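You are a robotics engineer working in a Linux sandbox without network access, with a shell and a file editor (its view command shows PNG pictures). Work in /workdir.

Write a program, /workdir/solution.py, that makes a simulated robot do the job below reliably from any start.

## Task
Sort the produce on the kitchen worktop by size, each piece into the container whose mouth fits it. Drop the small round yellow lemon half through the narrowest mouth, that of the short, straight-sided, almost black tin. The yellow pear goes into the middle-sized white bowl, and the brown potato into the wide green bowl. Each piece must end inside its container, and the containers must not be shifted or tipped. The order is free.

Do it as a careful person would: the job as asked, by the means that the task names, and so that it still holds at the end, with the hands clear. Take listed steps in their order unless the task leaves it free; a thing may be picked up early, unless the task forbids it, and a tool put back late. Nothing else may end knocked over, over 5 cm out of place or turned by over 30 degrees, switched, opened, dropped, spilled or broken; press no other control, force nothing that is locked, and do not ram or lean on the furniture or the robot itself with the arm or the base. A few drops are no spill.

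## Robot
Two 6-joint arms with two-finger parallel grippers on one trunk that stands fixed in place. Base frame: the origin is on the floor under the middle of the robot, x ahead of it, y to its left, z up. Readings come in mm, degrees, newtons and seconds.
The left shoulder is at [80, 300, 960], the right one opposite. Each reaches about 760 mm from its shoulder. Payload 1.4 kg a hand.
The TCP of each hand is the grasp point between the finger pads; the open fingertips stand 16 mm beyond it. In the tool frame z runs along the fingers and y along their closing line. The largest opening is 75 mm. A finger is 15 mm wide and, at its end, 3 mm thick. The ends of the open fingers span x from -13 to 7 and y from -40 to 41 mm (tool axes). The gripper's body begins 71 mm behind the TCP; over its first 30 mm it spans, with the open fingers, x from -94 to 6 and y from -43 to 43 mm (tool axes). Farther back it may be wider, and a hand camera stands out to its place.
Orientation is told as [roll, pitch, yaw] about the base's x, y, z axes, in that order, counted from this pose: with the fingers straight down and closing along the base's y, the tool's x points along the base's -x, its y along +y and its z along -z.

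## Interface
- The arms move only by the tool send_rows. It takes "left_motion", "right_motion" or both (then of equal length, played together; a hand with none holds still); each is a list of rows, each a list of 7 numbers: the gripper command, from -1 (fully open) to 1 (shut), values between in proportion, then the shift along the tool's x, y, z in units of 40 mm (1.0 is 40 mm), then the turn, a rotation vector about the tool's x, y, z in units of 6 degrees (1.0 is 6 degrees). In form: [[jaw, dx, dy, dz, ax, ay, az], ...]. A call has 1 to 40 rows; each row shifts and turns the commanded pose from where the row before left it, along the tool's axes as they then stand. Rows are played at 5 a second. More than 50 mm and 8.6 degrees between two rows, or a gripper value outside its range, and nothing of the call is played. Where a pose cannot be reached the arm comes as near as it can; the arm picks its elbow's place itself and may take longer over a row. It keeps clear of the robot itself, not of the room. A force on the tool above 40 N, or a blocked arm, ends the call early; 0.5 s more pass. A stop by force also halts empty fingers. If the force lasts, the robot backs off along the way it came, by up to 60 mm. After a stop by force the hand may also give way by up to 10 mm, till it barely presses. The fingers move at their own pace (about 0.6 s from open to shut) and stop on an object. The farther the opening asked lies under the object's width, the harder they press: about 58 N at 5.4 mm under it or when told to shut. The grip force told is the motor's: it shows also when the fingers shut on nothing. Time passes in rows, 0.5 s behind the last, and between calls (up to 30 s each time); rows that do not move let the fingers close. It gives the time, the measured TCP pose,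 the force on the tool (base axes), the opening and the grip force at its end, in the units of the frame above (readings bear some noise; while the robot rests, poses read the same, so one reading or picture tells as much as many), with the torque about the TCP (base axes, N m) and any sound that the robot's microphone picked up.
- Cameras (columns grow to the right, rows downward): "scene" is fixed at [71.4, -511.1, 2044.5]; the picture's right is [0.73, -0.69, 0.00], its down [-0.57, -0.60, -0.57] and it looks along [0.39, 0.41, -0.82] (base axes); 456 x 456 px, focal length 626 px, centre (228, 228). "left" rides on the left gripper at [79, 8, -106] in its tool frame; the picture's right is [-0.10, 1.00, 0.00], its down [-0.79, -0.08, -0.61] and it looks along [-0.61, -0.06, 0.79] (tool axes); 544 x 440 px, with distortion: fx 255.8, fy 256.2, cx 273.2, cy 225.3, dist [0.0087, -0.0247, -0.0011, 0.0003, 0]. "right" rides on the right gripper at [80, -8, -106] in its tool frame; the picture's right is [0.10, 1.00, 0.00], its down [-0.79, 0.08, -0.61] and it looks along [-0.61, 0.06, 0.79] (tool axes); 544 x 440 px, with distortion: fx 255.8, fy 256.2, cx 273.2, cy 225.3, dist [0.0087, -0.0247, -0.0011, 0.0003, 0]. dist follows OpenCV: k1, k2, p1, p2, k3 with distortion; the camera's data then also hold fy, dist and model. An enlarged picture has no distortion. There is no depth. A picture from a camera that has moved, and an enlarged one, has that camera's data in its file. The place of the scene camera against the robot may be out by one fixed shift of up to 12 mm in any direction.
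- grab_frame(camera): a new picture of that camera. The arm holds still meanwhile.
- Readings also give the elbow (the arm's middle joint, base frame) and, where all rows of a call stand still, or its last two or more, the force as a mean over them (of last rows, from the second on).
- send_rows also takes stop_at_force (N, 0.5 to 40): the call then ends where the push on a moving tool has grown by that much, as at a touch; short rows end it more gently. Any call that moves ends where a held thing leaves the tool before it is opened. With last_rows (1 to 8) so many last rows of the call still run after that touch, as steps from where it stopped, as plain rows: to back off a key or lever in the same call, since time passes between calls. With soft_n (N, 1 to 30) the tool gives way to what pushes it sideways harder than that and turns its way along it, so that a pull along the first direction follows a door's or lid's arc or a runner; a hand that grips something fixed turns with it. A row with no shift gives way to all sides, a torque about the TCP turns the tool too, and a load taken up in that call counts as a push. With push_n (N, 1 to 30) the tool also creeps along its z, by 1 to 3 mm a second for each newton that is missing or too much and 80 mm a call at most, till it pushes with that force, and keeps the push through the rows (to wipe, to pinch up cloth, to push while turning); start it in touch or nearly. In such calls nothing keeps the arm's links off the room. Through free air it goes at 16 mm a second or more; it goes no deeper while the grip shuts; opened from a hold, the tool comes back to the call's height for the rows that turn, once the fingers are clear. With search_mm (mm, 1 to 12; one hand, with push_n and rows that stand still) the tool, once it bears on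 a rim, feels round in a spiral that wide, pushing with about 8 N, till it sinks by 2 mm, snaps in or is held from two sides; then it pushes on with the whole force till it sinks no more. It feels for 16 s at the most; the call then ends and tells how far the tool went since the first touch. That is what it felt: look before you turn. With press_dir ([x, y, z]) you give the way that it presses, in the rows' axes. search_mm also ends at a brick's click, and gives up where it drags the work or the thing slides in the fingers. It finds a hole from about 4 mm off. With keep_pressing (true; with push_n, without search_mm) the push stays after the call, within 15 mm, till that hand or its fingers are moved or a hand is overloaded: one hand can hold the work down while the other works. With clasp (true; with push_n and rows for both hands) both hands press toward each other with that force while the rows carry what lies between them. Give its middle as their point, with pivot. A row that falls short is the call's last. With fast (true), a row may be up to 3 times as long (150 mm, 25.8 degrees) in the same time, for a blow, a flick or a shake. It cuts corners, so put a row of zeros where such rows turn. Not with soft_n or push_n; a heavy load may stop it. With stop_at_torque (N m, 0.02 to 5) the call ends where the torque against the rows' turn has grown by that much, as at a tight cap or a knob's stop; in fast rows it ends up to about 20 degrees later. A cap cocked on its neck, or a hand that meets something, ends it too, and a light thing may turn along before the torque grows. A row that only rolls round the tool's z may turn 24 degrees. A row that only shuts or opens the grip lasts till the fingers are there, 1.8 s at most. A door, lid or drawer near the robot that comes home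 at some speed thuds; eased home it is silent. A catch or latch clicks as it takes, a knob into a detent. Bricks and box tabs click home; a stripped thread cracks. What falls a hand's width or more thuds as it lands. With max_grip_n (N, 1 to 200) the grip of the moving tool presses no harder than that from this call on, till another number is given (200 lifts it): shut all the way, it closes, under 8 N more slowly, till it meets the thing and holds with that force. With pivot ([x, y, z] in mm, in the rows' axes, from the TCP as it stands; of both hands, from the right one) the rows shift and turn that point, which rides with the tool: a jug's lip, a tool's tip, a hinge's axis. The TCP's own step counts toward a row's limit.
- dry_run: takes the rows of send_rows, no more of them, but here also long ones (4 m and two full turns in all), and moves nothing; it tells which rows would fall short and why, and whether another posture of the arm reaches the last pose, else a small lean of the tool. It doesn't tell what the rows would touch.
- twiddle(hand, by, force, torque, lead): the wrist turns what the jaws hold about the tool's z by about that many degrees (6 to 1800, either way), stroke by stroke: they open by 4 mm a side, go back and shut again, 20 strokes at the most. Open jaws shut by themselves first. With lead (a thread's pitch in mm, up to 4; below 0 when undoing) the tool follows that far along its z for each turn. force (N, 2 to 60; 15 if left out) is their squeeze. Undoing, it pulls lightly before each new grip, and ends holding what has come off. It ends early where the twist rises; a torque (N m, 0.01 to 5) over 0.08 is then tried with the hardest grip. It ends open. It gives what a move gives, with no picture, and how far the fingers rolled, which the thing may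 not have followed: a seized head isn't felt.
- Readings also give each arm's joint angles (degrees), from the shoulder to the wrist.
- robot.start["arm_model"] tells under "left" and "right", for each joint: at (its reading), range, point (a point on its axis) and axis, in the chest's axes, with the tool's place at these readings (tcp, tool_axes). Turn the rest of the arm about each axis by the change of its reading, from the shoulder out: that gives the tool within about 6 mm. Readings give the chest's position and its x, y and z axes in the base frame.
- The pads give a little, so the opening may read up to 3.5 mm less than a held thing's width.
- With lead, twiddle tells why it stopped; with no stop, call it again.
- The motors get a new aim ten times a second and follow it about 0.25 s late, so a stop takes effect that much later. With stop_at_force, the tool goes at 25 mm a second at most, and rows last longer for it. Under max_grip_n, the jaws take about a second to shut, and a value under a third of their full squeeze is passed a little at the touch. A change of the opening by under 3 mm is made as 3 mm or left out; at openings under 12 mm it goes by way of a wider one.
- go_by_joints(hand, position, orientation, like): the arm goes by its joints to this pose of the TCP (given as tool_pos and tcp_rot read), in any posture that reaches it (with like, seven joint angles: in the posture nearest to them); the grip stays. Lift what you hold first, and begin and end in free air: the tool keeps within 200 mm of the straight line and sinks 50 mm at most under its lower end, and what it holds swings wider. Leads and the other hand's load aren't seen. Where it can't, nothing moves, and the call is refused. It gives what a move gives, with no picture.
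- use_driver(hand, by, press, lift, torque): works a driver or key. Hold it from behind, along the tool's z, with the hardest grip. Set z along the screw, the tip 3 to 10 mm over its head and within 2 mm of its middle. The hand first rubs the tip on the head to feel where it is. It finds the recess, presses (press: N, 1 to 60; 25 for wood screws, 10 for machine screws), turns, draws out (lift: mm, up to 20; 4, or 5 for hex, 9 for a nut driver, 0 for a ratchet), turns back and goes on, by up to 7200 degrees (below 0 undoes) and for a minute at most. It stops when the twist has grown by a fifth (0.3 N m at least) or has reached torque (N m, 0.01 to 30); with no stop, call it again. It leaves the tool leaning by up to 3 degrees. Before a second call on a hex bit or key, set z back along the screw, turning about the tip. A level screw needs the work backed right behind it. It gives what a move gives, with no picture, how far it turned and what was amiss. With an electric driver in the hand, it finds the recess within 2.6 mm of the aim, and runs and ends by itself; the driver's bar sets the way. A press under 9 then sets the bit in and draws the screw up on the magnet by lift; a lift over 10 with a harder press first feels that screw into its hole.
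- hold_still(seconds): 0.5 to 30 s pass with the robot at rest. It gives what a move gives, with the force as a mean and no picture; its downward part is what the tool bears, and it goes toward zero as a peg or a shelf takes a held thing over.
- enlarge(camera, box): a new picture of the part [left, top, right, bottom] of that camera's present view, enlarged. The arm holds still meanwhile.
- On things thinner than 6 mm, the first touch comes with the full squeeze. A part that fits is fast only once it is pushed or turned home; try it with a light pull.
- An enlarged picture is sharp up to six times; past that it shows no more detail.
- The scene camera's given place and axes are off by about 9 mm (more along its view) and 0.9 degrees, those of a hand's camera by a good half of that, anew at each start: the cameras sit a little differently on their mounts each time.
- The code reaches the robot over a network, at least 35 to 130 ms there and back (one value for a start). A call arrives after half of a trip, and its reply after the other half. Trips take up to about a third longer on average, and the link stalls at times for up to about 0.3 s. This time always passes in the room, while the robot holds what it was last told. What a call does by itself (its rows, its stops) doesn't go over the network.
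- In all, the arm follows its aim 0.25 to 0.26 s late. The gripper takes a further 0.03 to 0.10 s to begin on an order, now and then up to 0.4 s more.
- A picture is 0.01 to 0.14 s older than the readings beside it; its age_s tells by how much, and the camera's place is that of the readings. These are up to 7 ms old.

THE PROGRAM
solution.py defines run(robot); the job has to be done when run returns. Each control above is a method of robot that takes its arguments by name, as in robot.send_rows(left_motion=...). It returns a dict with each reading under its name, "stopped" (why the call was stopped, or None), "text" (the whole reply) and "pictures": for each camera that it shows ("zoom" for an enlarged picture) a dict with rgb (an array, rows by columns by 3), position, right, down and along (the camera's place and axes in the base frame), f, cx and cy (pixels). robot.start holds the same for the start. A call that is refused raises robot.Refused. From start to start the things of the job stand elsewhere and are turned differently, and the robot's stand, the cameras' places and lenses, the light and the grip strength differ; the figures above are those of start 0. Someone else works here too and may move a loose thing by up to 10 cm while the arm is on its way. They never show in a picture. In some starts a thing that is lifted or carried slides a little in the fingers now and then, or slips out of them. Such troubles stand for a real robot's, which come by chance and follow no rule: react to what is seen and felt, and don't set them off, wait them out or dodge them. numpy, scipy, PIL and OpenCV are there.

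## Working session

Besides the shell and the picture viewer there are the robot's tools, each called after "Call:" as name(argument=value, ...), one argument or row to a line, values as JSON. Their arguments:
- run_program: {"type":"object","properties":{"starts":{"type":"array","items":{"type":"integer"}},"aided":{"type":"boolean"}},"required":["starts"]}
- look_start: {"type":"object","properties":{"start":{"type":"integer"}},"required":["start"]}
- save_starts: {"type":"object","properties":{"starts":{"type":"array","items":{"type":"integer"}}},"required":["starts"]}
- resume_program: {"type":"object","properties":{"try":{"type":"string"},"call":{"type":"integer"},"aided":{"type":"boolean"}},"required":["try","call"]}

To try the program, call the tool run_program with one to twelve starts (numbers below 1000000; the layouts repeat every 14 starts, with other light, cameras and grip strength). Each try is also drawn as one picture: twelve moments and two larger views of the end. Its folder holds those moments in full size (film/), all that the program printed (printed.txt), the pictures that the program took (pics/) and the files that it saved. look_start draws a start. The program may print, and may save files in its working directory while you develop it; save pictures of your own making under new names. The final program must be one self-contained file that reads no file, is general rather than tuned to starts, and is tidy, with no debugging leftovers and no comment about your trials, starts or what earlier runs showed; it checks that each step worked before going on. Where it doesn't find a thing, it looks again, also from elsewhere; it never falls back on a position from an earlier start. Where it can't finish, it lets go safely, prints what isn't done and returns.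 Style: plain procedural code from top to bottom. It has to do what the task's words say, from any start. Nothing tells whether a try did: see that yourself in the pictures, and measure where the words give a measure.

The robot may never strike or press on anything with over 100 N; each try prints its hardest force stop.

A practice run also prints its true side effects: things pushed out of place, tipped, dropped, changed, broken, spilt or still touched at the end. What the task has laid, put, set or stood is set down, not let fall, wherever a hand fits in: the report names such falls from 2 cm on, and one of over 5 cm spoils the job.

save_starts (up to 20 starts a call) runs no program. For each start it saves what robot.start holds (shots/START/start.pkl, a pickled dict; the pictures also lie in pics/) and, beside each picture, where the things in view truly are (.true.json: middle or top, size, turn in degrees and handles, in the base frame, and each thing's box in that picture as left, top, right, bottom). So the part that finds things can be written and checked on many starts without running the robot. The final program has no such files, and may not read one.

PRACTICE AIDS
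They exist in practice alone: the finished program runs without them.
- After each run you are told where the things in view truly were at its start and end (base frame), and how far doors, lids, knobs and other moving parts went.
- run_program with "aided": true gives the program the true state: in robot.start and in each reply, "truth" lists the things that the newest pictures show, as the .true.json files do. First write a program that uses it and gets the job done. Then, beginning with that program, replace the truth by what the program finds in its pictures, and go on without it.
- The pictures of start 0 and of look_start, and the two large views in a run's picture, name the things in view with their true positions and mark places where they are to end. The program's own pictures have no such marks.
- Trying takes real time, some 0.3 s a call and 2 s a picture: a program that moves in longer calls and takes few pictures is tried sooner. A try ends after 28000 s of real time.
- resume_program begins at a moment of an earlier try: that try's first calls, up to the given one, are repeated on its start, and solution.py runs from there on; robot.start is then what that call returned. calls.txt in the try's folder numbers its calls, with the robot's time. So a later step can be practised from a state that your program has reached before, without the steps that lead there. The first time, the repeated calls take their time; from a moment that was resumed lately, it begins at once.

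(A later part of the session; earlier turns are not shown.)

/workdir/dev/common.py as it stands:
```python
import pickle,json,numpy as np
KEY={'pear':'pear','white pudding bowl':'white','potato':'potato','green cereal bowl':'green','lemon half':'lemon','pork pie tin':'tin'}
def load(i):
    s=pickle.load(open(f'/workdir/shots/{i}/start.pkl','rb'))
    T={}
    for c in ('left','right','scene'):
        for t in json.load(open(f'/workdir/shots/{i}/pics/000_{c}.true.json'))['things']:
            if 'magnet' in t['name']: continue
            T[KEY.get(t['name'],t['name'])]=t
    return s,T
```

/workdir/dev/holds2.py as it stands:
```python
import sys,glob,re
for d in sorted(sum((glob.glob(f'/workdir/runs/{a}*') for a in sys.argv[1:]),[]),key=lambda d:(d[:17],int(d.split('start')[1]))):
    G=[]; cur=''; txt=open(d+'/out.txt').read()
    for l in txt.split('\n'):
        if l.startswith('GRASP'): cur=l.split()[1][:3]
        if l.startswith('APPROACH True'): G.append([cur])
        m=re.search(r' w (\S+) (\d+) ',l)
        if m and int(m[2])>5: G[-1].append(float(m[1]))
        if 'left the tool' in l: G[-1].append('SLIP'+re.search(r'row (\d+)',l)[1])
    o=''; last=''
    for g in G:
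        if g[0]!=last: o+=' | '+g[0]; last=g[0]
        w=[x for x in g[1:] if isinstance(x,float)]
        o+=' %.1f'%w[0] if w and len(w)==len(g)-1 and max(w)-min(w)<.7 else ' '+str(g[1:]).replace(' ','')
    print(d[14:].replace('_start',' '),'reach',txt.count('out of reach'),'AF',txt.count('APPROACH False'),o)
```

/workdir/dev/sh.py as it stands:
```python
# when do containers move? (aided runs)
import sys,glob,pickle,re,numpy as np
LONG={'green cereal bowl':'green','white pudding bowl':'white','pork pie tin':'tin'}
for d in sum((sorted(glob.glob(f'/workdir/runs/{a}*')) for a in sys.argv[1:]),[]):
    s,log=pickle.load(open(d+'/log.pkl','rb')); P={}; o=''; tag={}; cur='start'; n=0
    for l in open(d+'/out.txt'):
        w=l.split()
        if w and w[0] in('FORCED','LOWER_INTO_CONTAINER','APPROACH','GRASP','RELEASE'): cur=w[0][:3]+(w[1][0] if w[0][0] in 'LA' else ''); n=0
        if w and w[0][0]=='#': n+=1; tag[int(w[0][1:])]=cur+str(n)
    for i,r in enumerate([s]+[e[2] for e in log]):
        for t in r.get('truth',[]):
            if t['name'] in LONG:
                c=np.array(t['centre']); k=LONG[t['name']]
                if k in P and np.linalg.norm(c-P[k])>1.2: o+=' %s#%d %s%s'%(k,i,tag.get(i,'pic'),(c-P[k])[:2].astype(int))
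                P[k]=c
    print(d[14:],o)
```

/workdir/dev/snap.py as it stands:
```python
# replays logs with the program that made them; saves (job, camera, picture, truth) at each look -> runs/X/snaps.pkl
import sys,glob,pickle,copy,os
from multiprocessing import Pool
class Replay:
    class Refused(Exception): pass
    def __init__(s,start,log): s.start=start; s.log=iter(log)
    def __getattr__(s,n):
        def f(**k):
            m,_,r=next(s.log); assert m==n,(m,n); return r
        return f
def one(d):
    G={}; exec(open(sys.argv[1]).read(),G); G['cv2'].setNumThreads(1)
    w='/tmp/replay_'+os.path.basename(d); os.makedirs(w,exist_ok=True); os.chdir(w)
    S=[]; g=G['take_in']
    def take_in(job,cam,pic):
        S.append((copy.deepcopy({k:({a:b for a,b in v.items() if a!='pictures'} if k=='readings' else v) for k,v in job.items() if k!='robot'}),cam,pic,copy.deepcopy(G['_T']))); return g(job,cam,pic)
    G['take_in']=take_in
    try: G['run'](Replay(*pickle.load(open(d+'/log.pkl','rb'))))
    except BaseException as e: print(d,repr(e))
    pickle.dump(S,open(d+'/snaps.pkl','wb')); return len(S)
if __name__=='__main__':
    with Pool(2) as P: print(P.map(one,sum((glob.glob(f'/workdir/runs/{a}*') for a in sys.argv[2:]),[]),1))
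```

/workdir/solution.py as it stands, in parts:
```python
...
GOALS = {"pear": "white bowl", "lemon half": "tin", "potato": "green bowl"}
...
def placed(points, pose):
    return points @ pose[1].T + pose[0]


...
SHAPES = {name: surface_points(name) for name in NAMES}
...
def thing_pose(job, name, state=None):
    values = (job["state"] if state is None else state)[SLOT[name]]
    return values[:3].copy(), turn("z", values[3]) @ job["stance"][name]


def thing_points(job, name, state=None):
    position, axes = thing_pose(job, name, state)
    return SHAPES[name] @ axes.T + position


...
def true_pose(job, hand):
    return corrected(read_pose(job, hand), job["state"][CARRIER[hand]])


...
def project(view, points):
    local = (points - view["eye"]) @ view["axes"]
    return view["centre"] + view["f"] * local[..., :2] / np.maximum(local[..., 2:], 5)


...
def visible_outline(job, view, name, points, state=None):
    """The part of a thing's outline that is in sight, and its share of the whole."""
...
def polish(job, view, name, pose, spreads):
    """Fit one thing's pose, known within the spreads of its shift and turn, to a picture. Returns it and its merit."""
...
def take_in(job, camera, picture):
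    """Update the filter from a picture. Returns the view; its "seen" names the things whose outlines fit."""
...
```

Call:
run_program(
  starts=[23,28,30,31,32,33,34,35,36,37,38,40],
  aided=true,
)

```text
start 23: the program ran to its end; ended at 101 s after 65 calls; force stops 0; side effects: none; picture: runs/023_start23/film.png
truly, at the start (base frame, mm): pear middle [634.0, 1.0, 974.0], turned -2.0 degrees; white pudding bowl middle [753.0, -14.0, 958.0], turned -2.0 degrees; potato middle [639.0, 141.0, 951.0], turned -2.0 degrees; green cereal bowl middle [749.0, 147.0, 955.0], turned -2.0 degrees; lemon half middle [629.0, -139.0, 941.0], turned -2.0 degrees; pork pie tin middle [749.0, -143.0, 955.0], turned -2.0 degrees; harbour magnet middle [478.0, -314.0, 710.0], turned -92.0 degrees; desert magnet middle [498.0, 243.0, 720.0], turned -92.0 degrees; castle magnet middle [474.0, -402.0, 666.0], turned -92.0 degrees; forest magnet middle [480.0, -235.0, 656.0], turned -92.0 degrees; highlands magnet middle [472.0, -481.0, 718.0], turned -92.0 degrees; zoo magnet middle [478.0, -314.0, 634.0], turned -92.0 degrees; vineyard magnet middle [502.0, 373.0, 647.0], turned -92.0 degrees; glacier magnet middle [491.0, 58.0, 750.0], turned -92.0 degrees; lakes magnet middle [469.0, -562.0, 750.0], turned -92.0 degrees; safari magnet middle [495.0, 182.0, 625.0], turned -92.0 degrees
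truly, at the end (base frame, mm): pear middle [755.0, -14.0, 980.0], turned -9.0 degrees; white pudding bowl middle [753.0, -14.0, 958.0], turned -2.0 degrees; potato middle [746.0, 145.0, 957.0], turned -19.0 degrees; green cereal bowl middle [749.0, 147.0, 955.0], turned -2.0 degrees; lemon half middle [748.0, -143.0, 945.0], turned -4.0 degrees; pork pie tin middle [745.0, -144.0, 955.0], turned -2.0 degrees; harbour magnet middle [478.0, -314.0, 710.0], turned -92.0 degrees; desert magnet middle [498.0, 243.0, 720.0], turned -92.0 degrees; highlands magnet middle [472.0, -481.0, 718.0], turned -92.0 degrees
in 3

start 28: the program ran to its end; ended at 105 s after 74 calls; force stops 0; side effects: none; picture: runs/023_start28/film.png
truly, at the start (base frame, mm): pear middle [604.0, -17.0, 974.0], turned 3.0 degrees; white pudding bowl middle [725.0, -21.0, 958.0], turned 3.0 degrees; potato middle [597.0, 123.0, 951.0], turned 3.0 degrees; green cereal bowl middle [706.0, 138.0, 955.0], turned 3.0 degrees; lemon half middle [612.0, -157.0, 941.0], turned 3.0 degrees; pork pie tin middle [731.0, -151.0, 955.0], turned 3.0 degrees; harbour magnet middle [476.0, -345.0, 710.0], turned -87.0 degrees; desert magnet middle [447.0, 213.0, 720.0], turned -87.0 degrees; forest magnet middle [472.0, -266.0, 656.0], turned -87.0 degrees; zoo magnet middle [476.0, -344.0, 634.0], turned -87.0 degrees; castle magnet middle [481.0, -433.0, 666.0], turned -87.0 degrees; vineyard magnet middle [440.0, 342.0, 647.0], turned -87.0 degrees; highlands magnet middle [485.0, -511.0, 718.0], turned -87.0 degrees; fjord magnet middle [472.0, -266.0, 580.0], turned -87.0 degrees; safari magnet middle [450.0, 151.0, 625.0], turned -87.0 degrees; moors magnet middle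 [481.0, -431.0, 590.0], turned -87.0 degrees
truly, at the end (base frame, mm): pear middle [706.0, -19.0, 979.0], turned -2.0 degrees; white pudding bowl middle [724.0, -21.0, 958.0], turned 3.0 degrees; potato middle [713.0, 141.0, 959.0], turned -16.0 degrees; green cereal bowl middle [707.0, 138.0, 955.0], turned 3.0 degrees; lemon half middle [730.0, -150.0, 945.0], turned 0.0 degrees; pork pie tin middle [730.0, -151.0, 955.0], turned 3.0 degrees; small glass board middle [618.0, 484.0, 922.0], turned 3.0 degrees; desert magnet middle [447.0, 213.0, 720.0], turned -87.0 degrees; harbour magnet middle [476.0, -345.0, 710.0], turned -87.0 degrees
in 3

start 30: the program ran to its end; ended at 104 s after 67 calls; force stops 0; side effects: none; picture: runs/023_start30/film.png
truly, at the start (base frame, mm): pear middle [604.0, 36.0, 962.0], turned 3.0 degrees; white pudding bowl middle [724.0, 31.0, 945.0], turned 3.0 degrees; potato middle [597.0, 175.0, 939.0], turned 3.0 degrees; green cereal bowl middle [706.0, 191.0, 943.0], turned 3.0 degrees; lemon half middle [611.0, -104.0, 928.0], turned 3.0 degrees; pork pie tin middle [730.0, -98.0, 942.0], turned 3.0 degrees; desert magnet middle [448.0, 266.0, 707.0], turned -87.0 degrees; harbour magnet middle [475.0, -291.0, 697.0], turned -87.0 degrees; highlands magnet middle [483.0, -458.0, 706.0], turned -87.0 degrees; castle magnet middle [479.0, -380.0, 653.0], turned -87.0 degrees; forest magnet middle [471.0, -213.0, 643.0], turned -87.0 degrees; glacier magnet middle [457.0, 81.0, 737.0], turned -87.0 degrees; zoo magnet middle [475.0, -291.0, 621.0], turned -87.0 degrees; vineyard magnet middle [441.0, 395.0, 634.0], turned -87.0 degrees; lakes magnet middle [487.0, -539.0, 737.0], turned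 -87.0 degrees; safari magnet middle [451.0, 204.0, 612.0], turned -87.0 degrees
truly, at the end (base frame, mm): pear middle [727.0, 29.0, 968.0], turned 5.0 degrees; white pudding bowl middle [724.0, 31.0, 945.0], turned 3.0 degrees; potato middle [707.0, 190.0, 945.0], turned -4.0 degrees; green cereal bowl middle [707.0, 191.0, 943.0], turned 3.0 degrees; lemon half middle [731.0, -97.0, 932.0], turned 5.0 degrees; pork pie tin middle [729.0, -99.0, 942.0], turned 3.0 degrees; desert magnet middle [448.0, 266.0, 707.0], turned -87.0 degrees; small glass board middle [619.0, 537.0, 910.0], turned 3.0 degrees; harbour magnet middle [475.0, -291.0, 697.0], turned -87.0 degrees; glacier magnet middle [457.0, 81.0, 737.0], turned -87.0 degrees; highlands magnet middle [483.0, -458.0, 706.0], turned -87.0 degrees; large glass board middle [643.0, 47.0, 910.0], turned 3.0 degrees
in 3

start 31: the program ran to its end; ended at 93 s after 61 calls; force stops 0; side effects: none; picture: runs/023_start31/film.png
truly, at the start (base frame, mm): pear middle [622.0, -85.0, 962.0], turned -5.0 degrees; white pudding bowl middle [741.0, -105.0, 946.0], turned -5.0 degrees; potato middle [633.0, 54.0, 939.0], turned -5.0 degrees; green cereal bowl middle [744.0, 55.0, 943.0], turned -5.0 degrees; lemon half middle [611.0, -225.0, 929.0], turned -5.0 degrees; pork pie tin middle [730.0, -235.0, 943.0], turned -5.0 degrees; harbour magnet middle [452.0, -393.0, 697.0], turned -95.0 degrees; desert magnet middle [497.0, 163.0, 707.0], turned -95.0 degrees; forest magnet middle [458.0, -314.0, 643.0], turned -95.0 degrees; vineyard magnet middle [508.0, 293.0, 634.0], turned -95.0 degrees; zoo magnet middle [452.0, -393.0, 621.0], turned -95.0 degrees; castle magnet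 middle [444.0, -481.0, 653.0], turned -95.0 degrees; highlands magnet middle [438.0, -559.0, 706.0], turned -95.0 degrees; small glass board middle [703.0, 410.0, 910.0], turned -5.0 degrees; glacier magnet middle [482.0, -22.0, 737.0], turned -95.0 degrees; fjord magnet middle [458.0, -314.0, 567.0], turned -95.0 degrees
truly, at the end (base frame, mm): pear middle [744.0, -103.0, 968.0], turned -14.0 degrees; white pudding bowl middle [741.0, -105.0, 946.0], turned -5.0 degrees; potato middle [739.0, 53.0, 945.0], turned -20.0 degrees; green cereal bowl middle [742.0, 55.0, 943.0], turned -8.0 degrees; lemon half middle [728.0, -235.0, 933.0], turned -9.0 degrees; pork pie tin middle [730.0, -235.0, 943.0], turned -5.0 degrees; harbour magnet middle [452.0, -393.0, 697.0], turned -95.0 degrees; small glass board middle [703.0, 410.0, 910.0], turned -5.0 degrees; large glass board middle [663.0, -79.0, 910.0], turned -5.0 degrees; desert magnet middle [497.0, 163.0, 707.0], turned -95.0 degrees
in 3

start 32: the program ran to its end; ended at 98 s after 66 calls; force stops 0; side effects: none; picture: runs/023_start32/film.png
truly, at the start (base frame, mm): pear middle [615.0, 15.0, 958.0], turned 6.0 degrees; white pudding bowl middle [736.0, 19.0, 941.0], turned 6.0 degrees; potato middle [600.0, 154.0, 935.0], turned 6.0 degrees; green cereal bowl middle [708.0, 177.0, 939.0], turned 6.0 degrees; lemon half middle [631.0, -124.0, 924.0], turned 6.0 degrees; pork pie tin middle [751.0, -110.0, 938.0], turned 6.0 degrees; desert magnet middle [445.0, 235.0, 703.0], turned -84.0 degrees; harbour magnet middle [508.0, -319.0, 693.0], turned -84.0 degrees; vineyard magnet middle [430.0, 364.0, 630.0], turned -84.0 degrees; forest magnet middle [499.0,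 -241.0, 639.0], turned -84.0 degrees; castle magnet middle [518.0, -407.0, 649.0], turned -84.0 degrees; highlands magnet middle [527.0, -485.0, 702.0], turned -84.0 degrees; zoo magnet middle [508.0, -319.0, 617.0], turned -84.0 degrees; glacier magnet middle [466.0, 51.0, 733.0], turned -84.0 degrees; small glass board middle [599.0, 517.0, 906.0], turned 6.0 degrees; safari magnet middle [452.0, 174.0, 608.0], turned -84.0 degrees
truly, at the end (base frame, mm): pear middle [735.0, 15.0, 964.0], turned 12.0 degrees; white pudding bowl middle [736.0, 19.0, 941.0], turned 7.0 degrees; potato middle [710.0, 180.0, 941.0], turned -8.0 degrees; green cereal bowl middle [710.0, 177.0, 939.0], turned 6.0 degrees; lemon half middle [752.0, -109.0, 928.0], turned 9.0 degrees; pork pie tin middle [748.0, -111.0, 938.0], turned 7.0 degrees; small glass board middle [599.0, 517.0, 906.0], turned 6.0 degrees; desert magnet middle [445.0, 235.0, 703.0], turned -84.0 degrees; harbour magnet middle [508.0, -319.0, 693.0], turned -84.0 degrees
in 3

start 33: the program ran to its end; ended at 98 s after 65 calls; force stops 0; side effects: none; picture: runs/023_start33/film.png
truly, at the start (base frame, mm): pear middle [615.0, -26.0, 958.0], turned -4.0 degrees; white pudding bowl middle [734.0, -44.0, 942.0], turned -4.0 degrees; potato middle [624.0, 114.0, 935.0], turned -4.0 degrees; green cereal bowl middle [734.0, 117.0, 939.0], turned -4.0 degrees; lemon half middle [606.0, -166.0, 925.0], turned -4.0 degrees; pork pie tin middle [726.0, -173.0, 939.0], turned -4.0 degrees; harbour magnet middle [450.0, -336.0, 694.0], turned -94.0 degrees; desert magnet middle [486.0, 221.0, 704.0], turned -94.0 degrees; forest magnet middle [455.0, -257.0, 640.0], turned -94.0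 degrees; castle magnet middle [444.0, -424.0, 650.0], turned -94.0 degrees; highlands magnet middle [439.0, -502.0, 703.0], turned -94.0 degrees; zoo magnet middle [450.0, -336.0, 618.0], turned -94.0 degrees; vineyard magnet middle [494.0, 350.0, 631.0], turned -94.0 degrees; glacier magnet middle [474.0, 36.0, 734.0], turned -94.0 degrees; lakes magnet middle [434.0, -583.0, 734.0], turned -94.0 degrees; safari magnet middle [482.0, 159.0, 609.0], turned -94.0 degrees
truly, at the end (base frame, mm): pear middle [716.0, -41.0, 963.0], turned -10.0 degrees; white pudding bowl middle [733.0, -43.0, 942.0], turned -4.0 degrees; potato middle [739.0, 116.0, 941.0], turned -16.0 degrees; green cereal bowl middle [736.0, 116.0, 939.0], turned -4.0 degrees; lemon half middle [725.0, -175.0, 929.0], turned -6.0 degrees; pork pie tin middle [726.0, -174.0, 939.0], turned -4.0 degrees; harbour magnet middle [450.0, -336.0, 694.0], turned -94.0 degrees; desert magnet middle [486.0, 221.0, 704.0], turned -94.0 degrees; small glass board middle [687.0, 471.0, 906.0], turned -4.0 degrees; highlands magnet middle [439.0, -502.0, 703.0], turned -94.0 degrees
in 3

start 34: the program ran to its end; ended at 144 s after 93 calls; force stops 0; side effects: none; picture: runs/023_start34/film.png
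truly, at the start (base frame, mm): pear middle [437.0, -450.0, 967.0], turned -45.0 degrees; white pudding bowl middle [515.0, -542.0, 951.0], turned -45.0 degrees; potato middle [535.0, -351.0, 944.0], turned -45.0 degrees; green cereal bowl middle [621.0, -421.0, 949.0], turned -45.0 degrees; lemon half middle [338.0, -549.0, 934.0], turned -45.0 degrees; pork pie tin middle [423.0, -634.0, 948.0], turned -45.0 degrees; harbour magnet middle [109.0, -576.0, 703.0], turned -135.0 degrees; forest magnet middle [164.0, -520.0, 649.0], turned -135.0 degrees; large glass board middle [472.0, -471.0, 915.0], turned -45.0 degrees; highlands magnet middle [-9.0, -694.0, 712.0], turned -135.0 degrees; castle magnet middle [46.0, -638.0, 659.0], turned -135.0 degrees; zoo magnet middle [109.0, -576.0, 627.0], turned -135.0 degrees; lakes magnet middle [-66.0, -752.0, 743.0], turned -135.0 degrees; glacier magnet middle [371.0, -311.0, 743.0], turned -135.0 degrees; fjord magnet middle [164.0, -520.0, 573.0], turned -135.0 degrees; islands magnet middle [-11.0, -696.0, 637.0], turned -135.0 degrees
truly, at the end (base frame, mm): pear middle [508.0, -536.0, 973.0], turned -52.0 degrees; white pudding bowl middle [514.0, -541.0, 951.0], turned -45.0 degrees; potato middle [621.0, -419.0, 950.0], turned -6.0 degrees; green cereal bowl middle [621.0, -421.0, 949.0], turned -45.0 degrees; lemon half middle [422.0, -632.0, 938.0], turned -43.0 degrees; pork pie tin middle [423.0, -634.0, 948.0], turned -45.0 degrees; large glass board middle [472.0, -471.0, 915.0], turned -45.0 degrees; glacier magnet middle [371.0, -311.0, 743.0], turned -135.0 degrees; desert magnet middle [501.0, -179.0, 713.0], turned -135.0 degrees
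in 3

start 35: the program ran to its end; ended at 103 s after 65 calls; force stops 0; side effects: none; picture: runs/023_start35/film.png
truly, at the start (base frame, mm): pear middle [422.0, -463.0, 969.0], turned -47.0 degrees; white pudding bowl middle [496.0, -558.0, 953.0], turned -47.0 degrees; potato middle [525.0, -368.0, 946.0], turned -47.0 degrees; green cereal bowl middle [607.0, -442.0, 950.0], turned -47.0 degrees; lemon half middle [319.0, -558.0, 936.0], turned -47.0 degrees; pork pie tin middle [400.0, -646.0, 950.0], turned -47.0 degrees; harbour magnet middle [88.0, -573.0, 705.0], turned -137.0 degrees; large glass board middle [456.0, -486.0, 917.0], turned -47.0 degrees; forest magnet middle [146.0, -520.0, 651.0], turned -137.0 degrees; castle magnet middle [23.0, -633.0, 661.0], turned -137.0 degrees; highlands magnet middle [-34.0, -686.0, 714.0], turned -137.0 degrees; zoo magnet middle [88.0, -573.0, 629.0], turned -137.0 degrees; glacier magnet middle [363.0, -321.0, 745.0], turned -137.0 degrees; fjord magnet middle [146.0, -520.0, 575.0], turned -137.0 degrees; moors magnet middle [25.0, -631.0, 585.0], turned -137.0 degrees; dunes magnet middle [87.0, -574.0, 552.0], turned -137.0 degrees
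truly, at the end (base frame, mm): pear middle [490.0, -552.0, 975.0], turned -53.0 degrees; white pudding bowl middle [495.0, -558.0, 953.0], turned -48.0 degrees; potato middle [610.0, -441.0, 952.0], turned -16.0 degrees; green cereal bowl middle [607.0, -442.0, 950.0], turned -47.0 degrees; lemon half middle [397.0, -645.0, 940.0], turned -47.0 degrees; pork pie tin middle [400.0, -646.0, 950.0], turned -48.0 degrees; large glass board middle [456.0, -486.0, 917.0], turned -47.0 degrees; glacier magnet middle [363.0, -321.0, 745.0], turned -137.0 degrees; desert magnet middle [499.0, -196.0, 715.0], turned -137.0 degrees; reef magnet middle [369.0, -315.0, 650.0], turned -137.0 degrees
in 3

start 36: the program ran to its end; ended at 98 s after 64 calls; force stops 0; side effects: none; picture: runs/023_start36/film.png
truly, at the start (base frame, mm): pear middle [630.0, -52.0, 969.0], turned -7.0 degrees; white pudding bowl middle [748.0, -76.0, 953.0], turned -7.0 degrees; potato middle [647.0, 87.0, 946.0], turned -7.0 degrees; green cereal bowl middle [757.0, 84.0, 950.0], turned -7.0 degrees; lemon half middle [614.0, -191.0, 936.0], turned -7.0 degrees; pork pie tin middle [733.0, -205.0, 950.0], turned -7.0 degrees; harbour magnet middle [450.0, -353.0, 705.0], turned -97.0 degrees; desert magnet middle [514.0, 201.0, 715.0], turned -97.0 degrees; forest magnet middle [459.0, -275.0, 651.0], turned -97.0 degrees; zoo magnet middle [450.0, -353.0, 629.0], turned -97.0 degrees; castle magnet middle [439.0, -441.0, 661.0], turned -97.0 degrees; highlands magnet middle [430.0, -519.0, 714.0], turned -97.0 degrees; vineyard magnet middle [529.0, 329.0, 642.0], turned -97.0 degrees; fjord magnet middle [459.0, -275.0, 575.0], turned -97.0 degrees; safari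 magnet middle [507.0, 139.0, 620.0], turned -97.0 degrees; glacier magnet middle [493.0, 16.0, 745.0], turned -97.0 degrees
truly, at the end (base frame, mm): pear middle [731.0, -78.0, 976.0], turned -6.0 degrees; white pudding bowl middle [748.0, -77.0, 953.0], turned -7.0 degrees; potato middle [758.0, 82.0, 952.0], turned -34.0 degrees; green cereal bowl middle [762.0, 82.0, 950.0], turned -6.0 degrees; lemon half middle [736.0, -206.0, 940.0], turned -11.0 degrees; pork pie tin middle [733.0, -205.0, 950.0], turned -7.0 degrees; harbour magnet middle [450.0, -353.0, 705.0], turned -97.0 degrees; desert magnet middle [514.0, 201.0, 715.0], turned -97.0 degrees
in 3

start 37: the program ran to its end; ended at 106 s after 73 calls; force stops 0; side effects: none; picture: runs/023_start37/film.png
truly, at the start (base frame, mm): pear middle [449.0, -448.0, 956.0], turned -47.0 degrees; white pudding bowl middle [523.0, -542.0, 940.0], turned -47.0 degrees; potato middle [551.0, -352.0, 933.0], turned -47.0 degrees; green cereal bowl middle [633.0, -426.0, 937.0], turned -47.0 degrees; lemon half middle [346.0, -543.0, 923.0], turned -47.0 degrees; pork pie tin middle [428.0, -631.0, 937.0], turned -47.0 degrees; harbour magnet middle [116.0, -560.0, 691.0], turned -137.0 degrees; large glass board middle [483.0, -470.0, 904.0], turned -47.0 degrees; forest magnet middle [173.0, -506.0, 637.0], turned -137.0 degrees; castle magnet middle [51.0, -620.0, 647.0], turned -137.0 degrees; zoo magnet middle [116.0, -560.0, 615.0], turned -137.0 degrees; fjord magnet middle [173.0, -506.0, 561.0], turned -137.0 degrees; moors magnet middle [53.0, -619.0, 571.0], turned -137.0 degrees; dunes magnet middle [114.0, -561.0, 538.0], turned -137.0 degrees
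truly, at the end (base frame, mm): pear middle [517.0, -539.0, 962.0], turned -53.0 degrees; white pudding bowl middle [523.0, -542.0, 940.0], turned -47.0 degrees; potato middle [636.0, -425.0, 939.0], turned -16.0 degrees; green cereal bowl middle [634.0, -426.0, 937.0], turned -47.0 degrees; lemon half middle [426.0, -631.0, 927.0], turned -49.0 degrees; pork pie tin middle [428.0, -631.0, 937.0], turned -47.0 degrees; large glass board middle [483.0, -470.0, 904.0], turned -47.0 degrees; glacier magnet middle [388.0, -306.0, 731.0], turned -137.0 degrees; desert magnet middle [524.0, -180.0, 701.0], turned -137.0 degrees
in 3

start 38: the program ran to its end; ended at 94 s after 61 calls; force stops 0; side effects: none; picture: runs/023_start38/film.png
truly, at the start (base frame, mm): pear middle [487.0, -386.0, 969.0], turned -41.0 degrees; white pudding bowl middle [584.0, -463.0, 953.0], turned -125.0 degrees; potato middle [578.0, -280.0, 946.0], turned -41.0 degrees; green cereal bowl middle [668.0, -344.0, 950.0], turned -41.0 degrees; lemon half middle [396.0, -492.0, 936.0], turned -41.0 degrees; pork pie tin middle [487.0, -571.0, 950.0], turned -41.0 degrees; harbour magnet middle [168.0, -535.0, 705.0], turned -131.0 degrees; highlands magnet middle [60.0, -661.0, 713.0], turned -131.0 degrees; castle magnet middle [111.0, -602.0, 661.0], turned -131.0 degrees; forest magnet middle [220.0, -475.0, 651.0], turned -131.0 degrees; zoo magnet middle [169.0, -535.0, 629.0], turned -131.0 degrees; large glass board middle [524.0, -405.0, 917.0], turned -41.0 degrees; islands magnet middle [58.0, -663.0, 639.0], turned -131.0 degrees; moors magnet middle [112.0, -600.0, 585.0], turned -131.0 degrees; fjord magnet middle [220.0, -475.0, 575.0], turned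 -131.0 degrees; dunes magnet middle [167.0, -536.0, 552.0], turned -131.0 degrees
truly, at the end (base frame, mm): pear middle [580.0, -460.0, 975.0], turned -46.0 degrees; white pudding bowl middle [584.0, -463.0, 953.0], turned -125.0 degrees; potato middle [669.0, -345.0, 952.0], turned -5.0 degrees; green cereal bowl middle [669.0, -345.0, 950.0], turned -41.0 degrees; lemon half middle [483.0, -569.0, 940.0], turned -43.0 degrees; pork pie tin middle [487.0, -571.0, 950.0], turned -41.0 degrees; large glass board middle [524.0, -405.0, 917.0], turned -41.0 degrees; glacier magnet middle [411.0, -252.0, 745.0], turned -131.0 degrees
in 3

start 40: the program ran to its end; ended at 100 s after 69 calls; force stops 0; side effects: none; picture: runs/023_start40/film.png
truly, at the start (base frame, mm): pear middle [617.0, -109.0, 974.0], turned 2.0 degrees; white pudding bowl middle [737.0, -114.0, 957.0], turned 2.0 degrees; potato middle [611.0, 31.0, 951.0], turned 2.0 degrees; green cereal bowl middle [721.0, 45.0, 955.0], turned 2.0 degrees; lemon half middle [623.0, -249.0, 940.0], turned 2.0 degrees; pork pie tin middle [743.0, -244.0, 954.0], turned 2.0 degrees; harbour magnet middle [486.0, -435.0, 709.0], turned -88.0 degrees; forest magnet middle [482.0, -356.0, 655.0], turned -88.0 degrees; desert magnet middle [463.0, 122.0, 719.0], turned -88.0 degrees; vineyard magnet middle [457.0, 252.0, 646.0], turned -88.0 degrees; small glass board middle [637.0, 392.0, 922.0], turned 2.0 degrees; glacier magnet middle [470.0, -63.0, 749.0], turned -88.0 degrees; zoo magnet middle [486.0, -435.0, 633.0], turned -88.0 degrees; fjord magnet middle [482.0, -356.0, 579.0], turned -88.0 degrees; castle magnet middle [489.0, -523.0, 665.0], turned -88.0 degrees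; large glass board middle [657.0, -97.0, 922.0], turned 2.0 degrees
truly, at the end (base frame, mm): pear middle [718.0, -117.0, 978.0], turned 2.0 degrees; white pudding bowl middle [737.0, -114.0, 957.0], turned 2.0 degrees; potato middle [725.0, 45.0, 957.0], turned -21.0 degrees; green cereal bowl middle [723.0, 45.0, 955.0], turned 2.0 degrees; lemon half middle [760.0, -243.0, 946.0], turned -158.0 degrees; pork pie tin middle [746.0, -243.0, 954.0], turned 2.0 degrees; small glass board middle [637.0, 392.0, 922.0], turned 2.0 degrees; large glass board middle [657.0, -97.0, 922.0], turned 2.0 degrees; harbour magnet middle [486.0, -435.0, 709.0], turned -88.0 degrees; desert magnet middle [463.0, 122.0, 719.0], turned -88.0 degrees; glacier magnet middle [470.0, -63.0, 749.0], turned -88.0 degrees
in 3
```

```bash
cd /workdir; python3 dev/summ.py 023 | sed 's/nograsp 0 norel 0 stops 0//' | cut -c5-170; python3 dev/holds2.py 023; python3 dev/sh.py 023; python3 dev/story.py 023_start40 lem; python3 - <<'EOF'
import cv2,numpy as np,re
ims=[]
for s in (28,33,36,40):
    k=[int(l.split()[1]) for l in open(f'runs/023_start{s}/out.txt') if l.startswith('LOOK') and 'scene' in l]
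    ims.append(np.vstack([cv2.resize(cv2.imread(f'runs/023_start{s}/o{j:02d}.jpg'),(340,340)) for j in (k[2],k[-2])]))
cv2.imwrite('dev/v.png',np.hstack(ims))
EOF
```

```text
start23 calls 65 slips 0 noappr 0  reach 0 shift 0 4 0 in 2/6/0 3/4/0 3/-1/8 col [1.21, 1.3, 0.98] fall ['49', '50', '26'] 
start28 calls 74 slips 0 noappr 1  reach 0 shift 1 1 1 in 18/-8/33 1/4/0 6/2/7 col [1.34, 1.13, 0.91] fall ['35', '49', '21'] 
start30 calls 67 slips 0 noappr 0  reach 0 shift 0 1 1 in 3/6/0 2/4/0 1/0/8 col [1.01, 1.24, 1.06] fall ['34', '52', '23'] 
start31 calls 61 slips 0 noappr 0  reach 0 shift 0 0 2 in 3/6/1 2/4/0 3/4/4 col [0.86, 1.15, 1.06] fall ['32', '52', '26'] 
start32 calls 66 slips 0 noappr 0  reach 0 shift 0 3 2 in 4/6/0 4/4/0 3/6/0 col [1.06, 1.43, 0.98] fall ['37', '46', '17'] 
start33 calls 65 slips 0 noappr 0  reach 0 shift 1 1 2 in 17/-9/31 1/4/0 3/6/0 col [0.86, 1.14, 0.91] fall ['32', '49', '26'] 
start34 calls 93 slips 2 noappr 0  reach 0 shift 1 0 0 in 7/6/0 2/4/0 2/6/0 col [0.82, 1.64, 0.8] fall ['16', '49', '11'] 
start35 calls 65 slips 0 noappr 0  reach 1 shift 1 0 0 in 7/6/0 3/4/0 3/6/0 col [0.84, 1.28, 0.82] fall ['14', '47', '14'] 
start36 calls 64 slips 0 noappr 0  reach 0 shift 1 0 5 in 17/-4/22 3/4/0 4/4/3 col [1.04, 1.21, 0.98] fall ['35', '49', '30'] 
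start37 calls 73 slips 0 noappr 1  reach 0 shift 0 0 1 in 6/6/0 2/4/0 2/6/0 col [1.08, 1.07, 1.08] fall ['16', '49', '18'] 
start38 calls 61 slips 0 noappr 0  reach 0 shift 0 0 1 in 5/6/0 4/4/0 0/6/0 col [1.1, 1.07, 1.23] fall ['20', '47', '17'] 
start40 calls 69 slips 0 noappr 1  reach 0 shift 0 3 2 in 19/-7/34 14/-12/147 2/6/0 col [1.17, 1.05, 0.9] fall ['35', '50', '30'] 
023 23 reach 0 AF 0  | pea 62.1 | lem 59.7 | pot 65.3
023 28 reach 0 AF 1  | pea 61.9 | lem 58.4 | pot 65.1
023 30 reach 0 AF 0  | pea 63.7 | lem 58.5 | pot 65.5
023 31 reach 0 AF 0  | pea 62.6 | lem 59.7 | pot 65.6
023 32 reach 0 AF 0  | pea 63.8 | lem [59.2,59.2,57.5,57.5] | pot 65.5
023 33 reach 0 AF 0  | pea 61.8 | lem 59.1 | pot 65.1
023 34 reach 0 AF 0  | pea 62.0 | lem [58.7,58.7,'SLIP4'] [58.7,'SLIP8'] 58.7 | pot 65.7
023 35 reach 1 AF 0  | pea 62.1 | lem 58.6 | pot 64.5
023 36 reach 0 AF 0  | pea 61.9 | lem 58.8 | pot 66.1
023 37 reach 0 AF 1  | pea 61.9 | lem 58.3 | pot 64.4
023 38 reach 0 AF 0  | pea 62.6 | lem 59.0 | pot 64.4
023 40 reach 0 AF 1  | pea 62.5 | lem 58.5 | pot 65.1
023_start23  tin#41 REL2[-1 -1] tin#42 LOWT1[-3  0]
023_start28 
023_start30 
023_start31  green#58 LOWT1[-2  0]
023_start32  tin#43 LOWT1[-3 -1] green#63 LOWT1[2 0]
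023_start33  white#23 LOWT1[-1  1] green#62 LOWT1[ 2 -1]
023_start34  white#21 LOWT1[-1  1]
023_start35 
023_start36  green#61 LOWT1[ 5 -2]
023_start37 
023_start38  green#58 LOWT1[ 1 -1]
023_start40  tin#48 LOWT1[3 1] green#66 LOWT1[2 0]
023_start40 lem  T([623,-249,940],0,2) s0:.93([622,-264,911],0)
 Gr h5 t48 T([658,-182,940],0,4) s10:.0([657,-190,919],0) AF
 Gr h11 t48 AT #42w58.5 LT T([760,-243,946],147,-158) s18:.09 c1.05
```

View /workdir/dev/v.png

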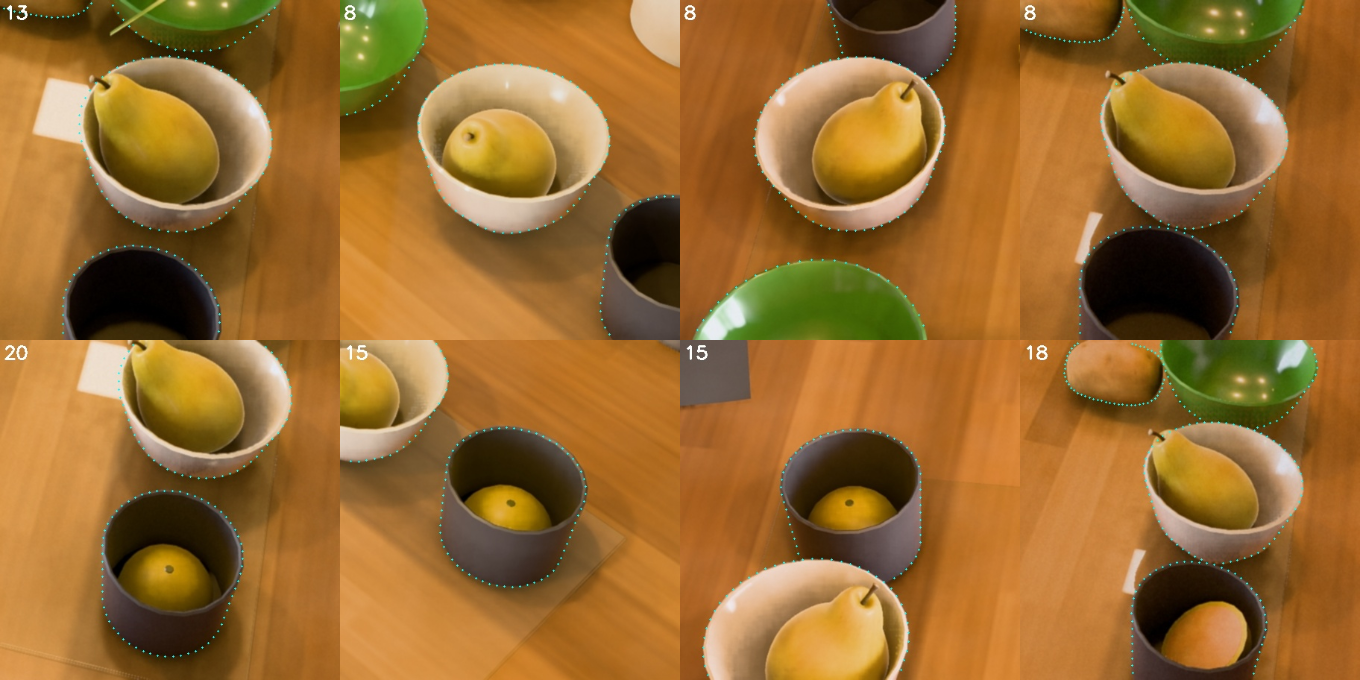

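```bash
cd /workdir && cat > dev/rel.py <<'EOF'
# true offset of the piece from its container at release (aided runs): along/across the arm's bearing, foot above floor, tilt
import sys,glob,pickle,re,numpy as np
G={'pear':'white pudding bowl','lemon half':'pork pie tin','potato':'green cereal bowl'}; O={p:[] for p in G}
for d in sum((sorted(glob.glob(f'/workdir/runs/{a}*')) for a in sys.argv[1:]),[]):
    s,log=pickle.load(open(d+'/log.pkl','rb')); at={}
    for l in open(d+'/out.txt'):
        w=l.split()
        if w and w[0]=='GRASP': cur={'lemon':'lemon half'}.get(w[1],w[1])
        if w and w[0][0]=='#': n=int(w[0][1:]); h=w[2]
        if l.startswith('LOWER_INTO_CONTAINER True'): at[n]=cur,h
    T={}
    for i,r in enumerate([s]+[e[2] for e in log]):
        for t in r.get('truth',[]): T[t['name']]=t
        if i in at:
            p,h=at[i]; a,b=T[p],T[G[p]]; u=np.array(b['centre'][:2])-[60,300 if h=='l' else -300]; u/=np.linalg.norm(u); e=np.subtract(a['centre'],b['centre'])
            O[p].append((int(d.split('start')[1]),round(e[:2]@u),round(e[:2]@[-u[1],u[0]]),int(e[2]),a['tilt']))
for p in G: print(p,' '.join('%d:%d,%d,%d,t%d'%o for o in O[p])); A=np.array([o for o in O[p] if o[4]<50]); print('   mean',A[:,1:].mean(0).round(1),'sd',A[:,1:].std(0).round(1))
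EOF
python3 dev/rel.py 017 020 023;  awk '/^GRASP lemon/,/^GRASP potato/' runs/023_start40/out.txt | grep -v "search" | cut -c1-170 | grep -A22 "APPROACH True"
```

```text
pear 10:2,-3,39,t7 11:-1,1,42,t6 12:-19,1,53,t16 13:0,2,43,t7 19:0,1,38,t11 2:-9,-1,53,t15 23:-19,0,62,t22 3:-7,-2,53,t13 4:-14,-3,54,t16 5:-9,-2,50,t15 7:3,1,38,t13 9:-2,0,33,t12 17:-6,2,52,t13 2:-10,0,56,t16 21:1,1,35,t13 24:-8,-1,50,t13 39:-5,0,53,t13 6:-18,2,62,t19 23:-22,-1,68,t26 28:-8,-1,56,t20 30:-12,1,56,t20 31:-5,-1,52,t14 32:-16,-4,58,t19 33:-8,-1,56,t20 34:1,0,36,t14 35:1,-1,37,t13 36:-19,-1,58,t20 37:2,0,40,t10 38:2,1,44,t7 40:-7,-4,57,t17
   mean [-7.1 -0.4 49.5 14.7] sd [7.4 1.6 9.2 4.7]
lemon half 10:-11,-3,39,t33 11:-13,0,44,t32 12:-14,-2,48,t24 13:1,-2,44,t13 19:-12,0,52,t20 23:-13,0,52,t23 3:-11,-2,49,t23 4:-14,1,49,t23 5:-14,2,50,t23 7:4,0,49,t16 9:2,-4,47,t17 17:-10,2,48,t12 2:-12,-2,52,t24 21:-17,-2,49,t32 24:-13,0,48,t24 39:-12,-1,49,t23 6:-14,-1,52,t24 23:-15,1,54,t20 28:-12,1,53,t24 30:-9,-1,50,t15 31:-11,0,52,t13 32:-14,-2,48,t24 33:-15,-1,49,t24 34:2,1,47,t17 35:0,-1,48,t16 36:-13,-2,54,t24 37:3,-2,50,t16 38:-1,-1,50,t16 40:-13,-1,53,t13
   mean [-9.3 -0.8 49.3 21. ] sd [6.4 1.4 3.2 5.6]
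potato 10:0,-5,10,t9 11:8,1,11,t3 12:-3,2,19,t11 13:7,2,15,t2 19:8,2,6,t4 2:0,1,19,t7 23:-10,-1,27,t17 3:-4,-6,24,t18 4:5,2,12,t13 5:3,-6,18,t16 7:6,0,8,t1 9:3,2,12,t2 17:13,-4,35,t20 2:-1,-2,22,t9 21:3,1,7,t2 24:0,-1,17,t5 39:1,0,15,t5 6:-6,-1,31,t17 23:-10,1,33,t17 28:3,1,24,t14 30:-1,0,22,t5 31:-10,-4,28,t17 32:-1,3,22,t5 33:0,0,29,t11 34:2,1,10,t3 35:10,2,17,t4 36:-8,1,36,t17 37:8,1,21,t2 38:4,-2,20,t4 40:-2,2,36,t18
   mean [ 0.9 -0.2 20.2  9.3] sd [5.9 2.5 8.7 6.3]
APPROACH True
  #42 t57 r n4 at [ 652.8 -189.   936.7] tilt 48 F [-5 -1  1] w 58.5 14  
  #43 t60 r n9 at [ 650.9 -189.8 1012.5] tilt 48 F [-11  -2  -4] w 58.5 14  
       err [-1.9 -0.8  1.7] W 0.55
LOOK 16 right z920.2 [2.3, -3.6, -3.2, 2.0, -0.7, -0.7]  gre 0.84/0.6[2,-5,-4] whi 0.86/0.6[0,-7,-4] tin 0.95/0.8[-2,-7,-4]
HOLD True [ 7.3  0.6 18.5]
PICK_UP True
RELEASE ('fall 52 cost 56 tilt 60', array([ 728.7, -252.4, 1000.4])) 0.4s
  #45 t62 r n6 at [ 723.9 -252.6 1017.3] tilt 60 F [0 0 0] w 58.5 14  
       err [1.2 0.3 0.4] W 0.53
LOOK 17 right z919.9 [3.4, -2.3, -3.4, 2.3, -0.7, -0.6]  whi 0.82/0.3[-1,-7,-4] tin 0.97/0.6[-3,-8,-4]
HOLD True [ 5.7  0.4 20.5]
RELEASE ('fall 50 cost 56 tilt 63', array([ 724.7, -252.9,  999.5])) 0.4s
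  #47 t64 r n7 at [ 724.1 -253.3 1001.5] tilt 63 F [6 2 2] w 58.5 14  
       err [-0.6 -0.5  1.9] W 0.44
LOWER_INTO_CONTAINER True
  #48 t66 r n4 at [ 724.6 -253.2 1001.3] tilt 63 F [5 0 0] w 68.5 0  
  #49 t68 r n10 at [ 695.4 -256.3 1079.6] tilt 63 F [9 2 2] w 68.5 0  
       err [-0.2 -1.1 -1.6] W 0.03
  #50 t72 r n14 at [ 315.8 -298.3 1095.6] tilt 30 F [-1 -1 -2] w 68.5 0  
       err [-4.2  1.7  0.7] W -0.03
LOOK 18 scene z919.9 [-7.6, -3.5, -3.6, 1.2, 0.5, -0.5]  gre 0.85/0.5[1,-5,-5] whi 0.95/1.0[-1,-7,-4] tin 0.89/0.7[-3,-7,-4] pot 0.98/0.7[3,-7,-5]
COLOUR_INSIDE 1.048055738452188
```

```bash
cd /workdir && cp solution.py dev/sol023.py && OMP_NUM_THREADS=1 python3 dev/snap.py /workdir/dev/sol023.py 023 | tail -1; cat > dev/hd.py <<'EOF'
import sys,glob,pickle,copy; sys.path.insert(0,'/workdir/dev')
from plan import *
import plan
plan.search=lambda *a:(None,0)
H=[]
for d in sorted(glob.glob('/workdir/runs/023*')):
    for k,(job,cam,pic,T) in enumerate(pickle.load(open(d+'/snaps.pkl','rb'))):
        if job['held'] and cam==job['hand']:
            v=take_in(job,cam,pic); H.append((d[-2:],k,job,v,T))
pickle.dump(H,open('/tmp/H.pkl','wb'))
EOF
python3 dev/hd.py; cat > dev/hd2.py <<'EOF'
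import sys,glob,pickle,copy; sys.path.insert(0,'/workdir/dev')
from plan import *
H=pickle.load(open('/tmp/H.pkl','rb')); ims=[]
for s,k,job,v,T in H:
    n=job['held']
    if n!='lemon half': continue
    c=GOALS[n]; P=thing_points(job,c); off=(P.min(0)+P.max(0))/2-T[c]['centre']; tp=true_pose(job,job['hand'])
    mid=(SHAPES[n].min(0)+SHAPES[n].max(0))/2; tr=np.array(T[n]['centre'])+off
    p0=thing_pose(job,n); p1,m=polish(job,v,n,p0,(6,6,6,3,3,6))
    f=lambda p:'%s t%d'%(np.round((placed(mid,p)-tr)@tp[1]).astype(int),np.degrees(np.arccos(min(1,p[1][2,2]))))
    print(s,k,'grip',np.round(job['grip'][0]),'before',f(p0),'after',f(p1),'%.2f'%m,'T',T[n]['tilt'])
    if s in('40','31','34') and len(ims)<8:
        im=np.clip(v['rgb'],0,255).astype(np.uint8); im=cv2.resize(im,None,fx=2,fy=2)
        for p,col in((p0,(255,0,0)),(p1,(0,255,255))):
            for q in visible_outline(job,v,n,placed(SHAPES[n],p))[0][1]: cv2.circle(im,tuple(np.round(2*q+.5).astype(int).tolist()),1,col,-1)
        m=(2*project(v,tr)).astype(int); ims.append(im[m[1]-130:m[1]+130,m[0]-170:m[0]+170][::-1,::-1])
cv2.imwrite('/workdir/dev/v.png',np.vstack([np.hstack(ims[:4]),np.hstack(ims[4:8])])[...,::-1])
EOF
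python3 dev/hd2.py
```

```text
[26, 23, 23, 23, 23, 26, 34, 28, 23, 23, 23, 23]
23 13 grip [ 7. -0. 16.] before [-2  2  1] t0 after [-4  2  5] t1 0.97 T 1
23 14 grip [ 5.  1. 20.] before [-3  1  7] t23 after [-4  1  8] t24 0.97 T 23
28 18 grip [ 8. -0. 15.] before [-2  1  1] t0 after [-4  2  4] t0 0.97 T 0
28 19 grip [ 7.  1. 18.] before [-2  1  4] t24 after [-3  0  5] t25 0.98 T 24
30 13 grip [ 8. -0. 16.] before [-1  0  1] t0 after [-3  0  4] t0 0.97 T 0
30 14 grip [ 6.  0. 19.] before [-2  1  5] t25 after [-3  1  7] t25 0.99 T 24
31 13 grip [ 8. -0. 16.] before [-2  1  0] t0 after [-3  2  3] t0 0.96 T 1
31 14 grip [ 7.  1. 19.] before [-2  1  3] t24 after [-4  1  6] t24 0.99 T 24
32 13 grip [ 9. -0. 15.] before [ 0 -1  0] t0 after [-2  0  4] t0 0.96 T 0
32 14 grip [ 7.  1. 19.] before [-3  3  3] t24 after [-4  1  7] t25 0.98 T 24
33 13 grip [ 9.  0. 15.] before [-1  1  0] t0 after [-3  1  4] t0 0.98 T 0
33 14 grip [ 7.  0. 18.] before [-2  0  5] t24 after [-4  1  7] t24 0.99 T 24
34 13 grip [ 9.  0. 15.] before [-1  1 -1] t0 after [-3  1  3] t0 0.94 T 0
34 24 grip [ 9. -0. 14.] before [ 1  0 -2] t0 after [-2  1  3] t0 0.95 T 0
34 25 grip [ 7.  1. 19.] before [-1  0  3] t15 after [-2  0  2] t13 0.97 T 16
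35 13 grip [ 8. -0. 16.] before [-1  0  0] t0 after [-3  0  4] t0 0.86 T 0
35 14 grip [ 6.  1. 21.] before [-2  0  4] t15 after [-3  0  5] t14 0.94 T 16
36 13 grip [ 8. -0. 15.] before [ 0  0 -1] t0 after [-3  1  3] t0 0.98 T 1
36 14 grip [ 6.  1. 19.] before [-3  1  5] t15 after [-4  0  7] t15 0.95 T 15
37 16 grip [ 9. -0. 15.] before [-2  2 -1] t0 after [-4  2  4] t1 0.89 T 0
37 17 grip [ 7.  1. 19.] before [-3  2  3] t15 after [-3  2  2] t14 0.96 T 16
38 13 grip [ 7. -0. 17.] before [-2 -1  0] t0 after [-4  0  4] t1 0.99 T 0
38 14 grip [ 5.  1. 21.] before [-1  0  6] t15 after [-1  1  6] t15 0.97 T 16
40 16 grip [ 9.  0. 15.] before [-2  1  2] t0 after [-4  2  5] t0 0.97 T 0
40 17 grip [ 7.  1. 19.] before [-2  1  7] t12 after [-4  1  8] t14 0.89 T 12Traceback (most recent call last):
  File "/workdir/dev/hd2.py", line 17, in <module>
    cv2.imwrite('/workdir/dev/v.png',np.vstack([np.hstack(ims[:4]),np.hstack(ims[4:8])])[...,::-1])
                                     ~~~~~~~~~^^^^^^^^^^^^^^^^^^^^^^^^^^^^^^^^^^^^^^^^^^
    return _nx.concatenate(arrs, 0, dtype=dtype, casting=casting)
           ~~~~~~~~~~~~~~~^^^^^^^^^^^^^^^^^^^^^^^^^^^^^^^^^^^^^^^
ValueError: all the input array dimensions except for the concatenation axis must match exactly, but along dimension 1, the array at index 0 has size 1360 and the array at index 1 has size 1020
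```

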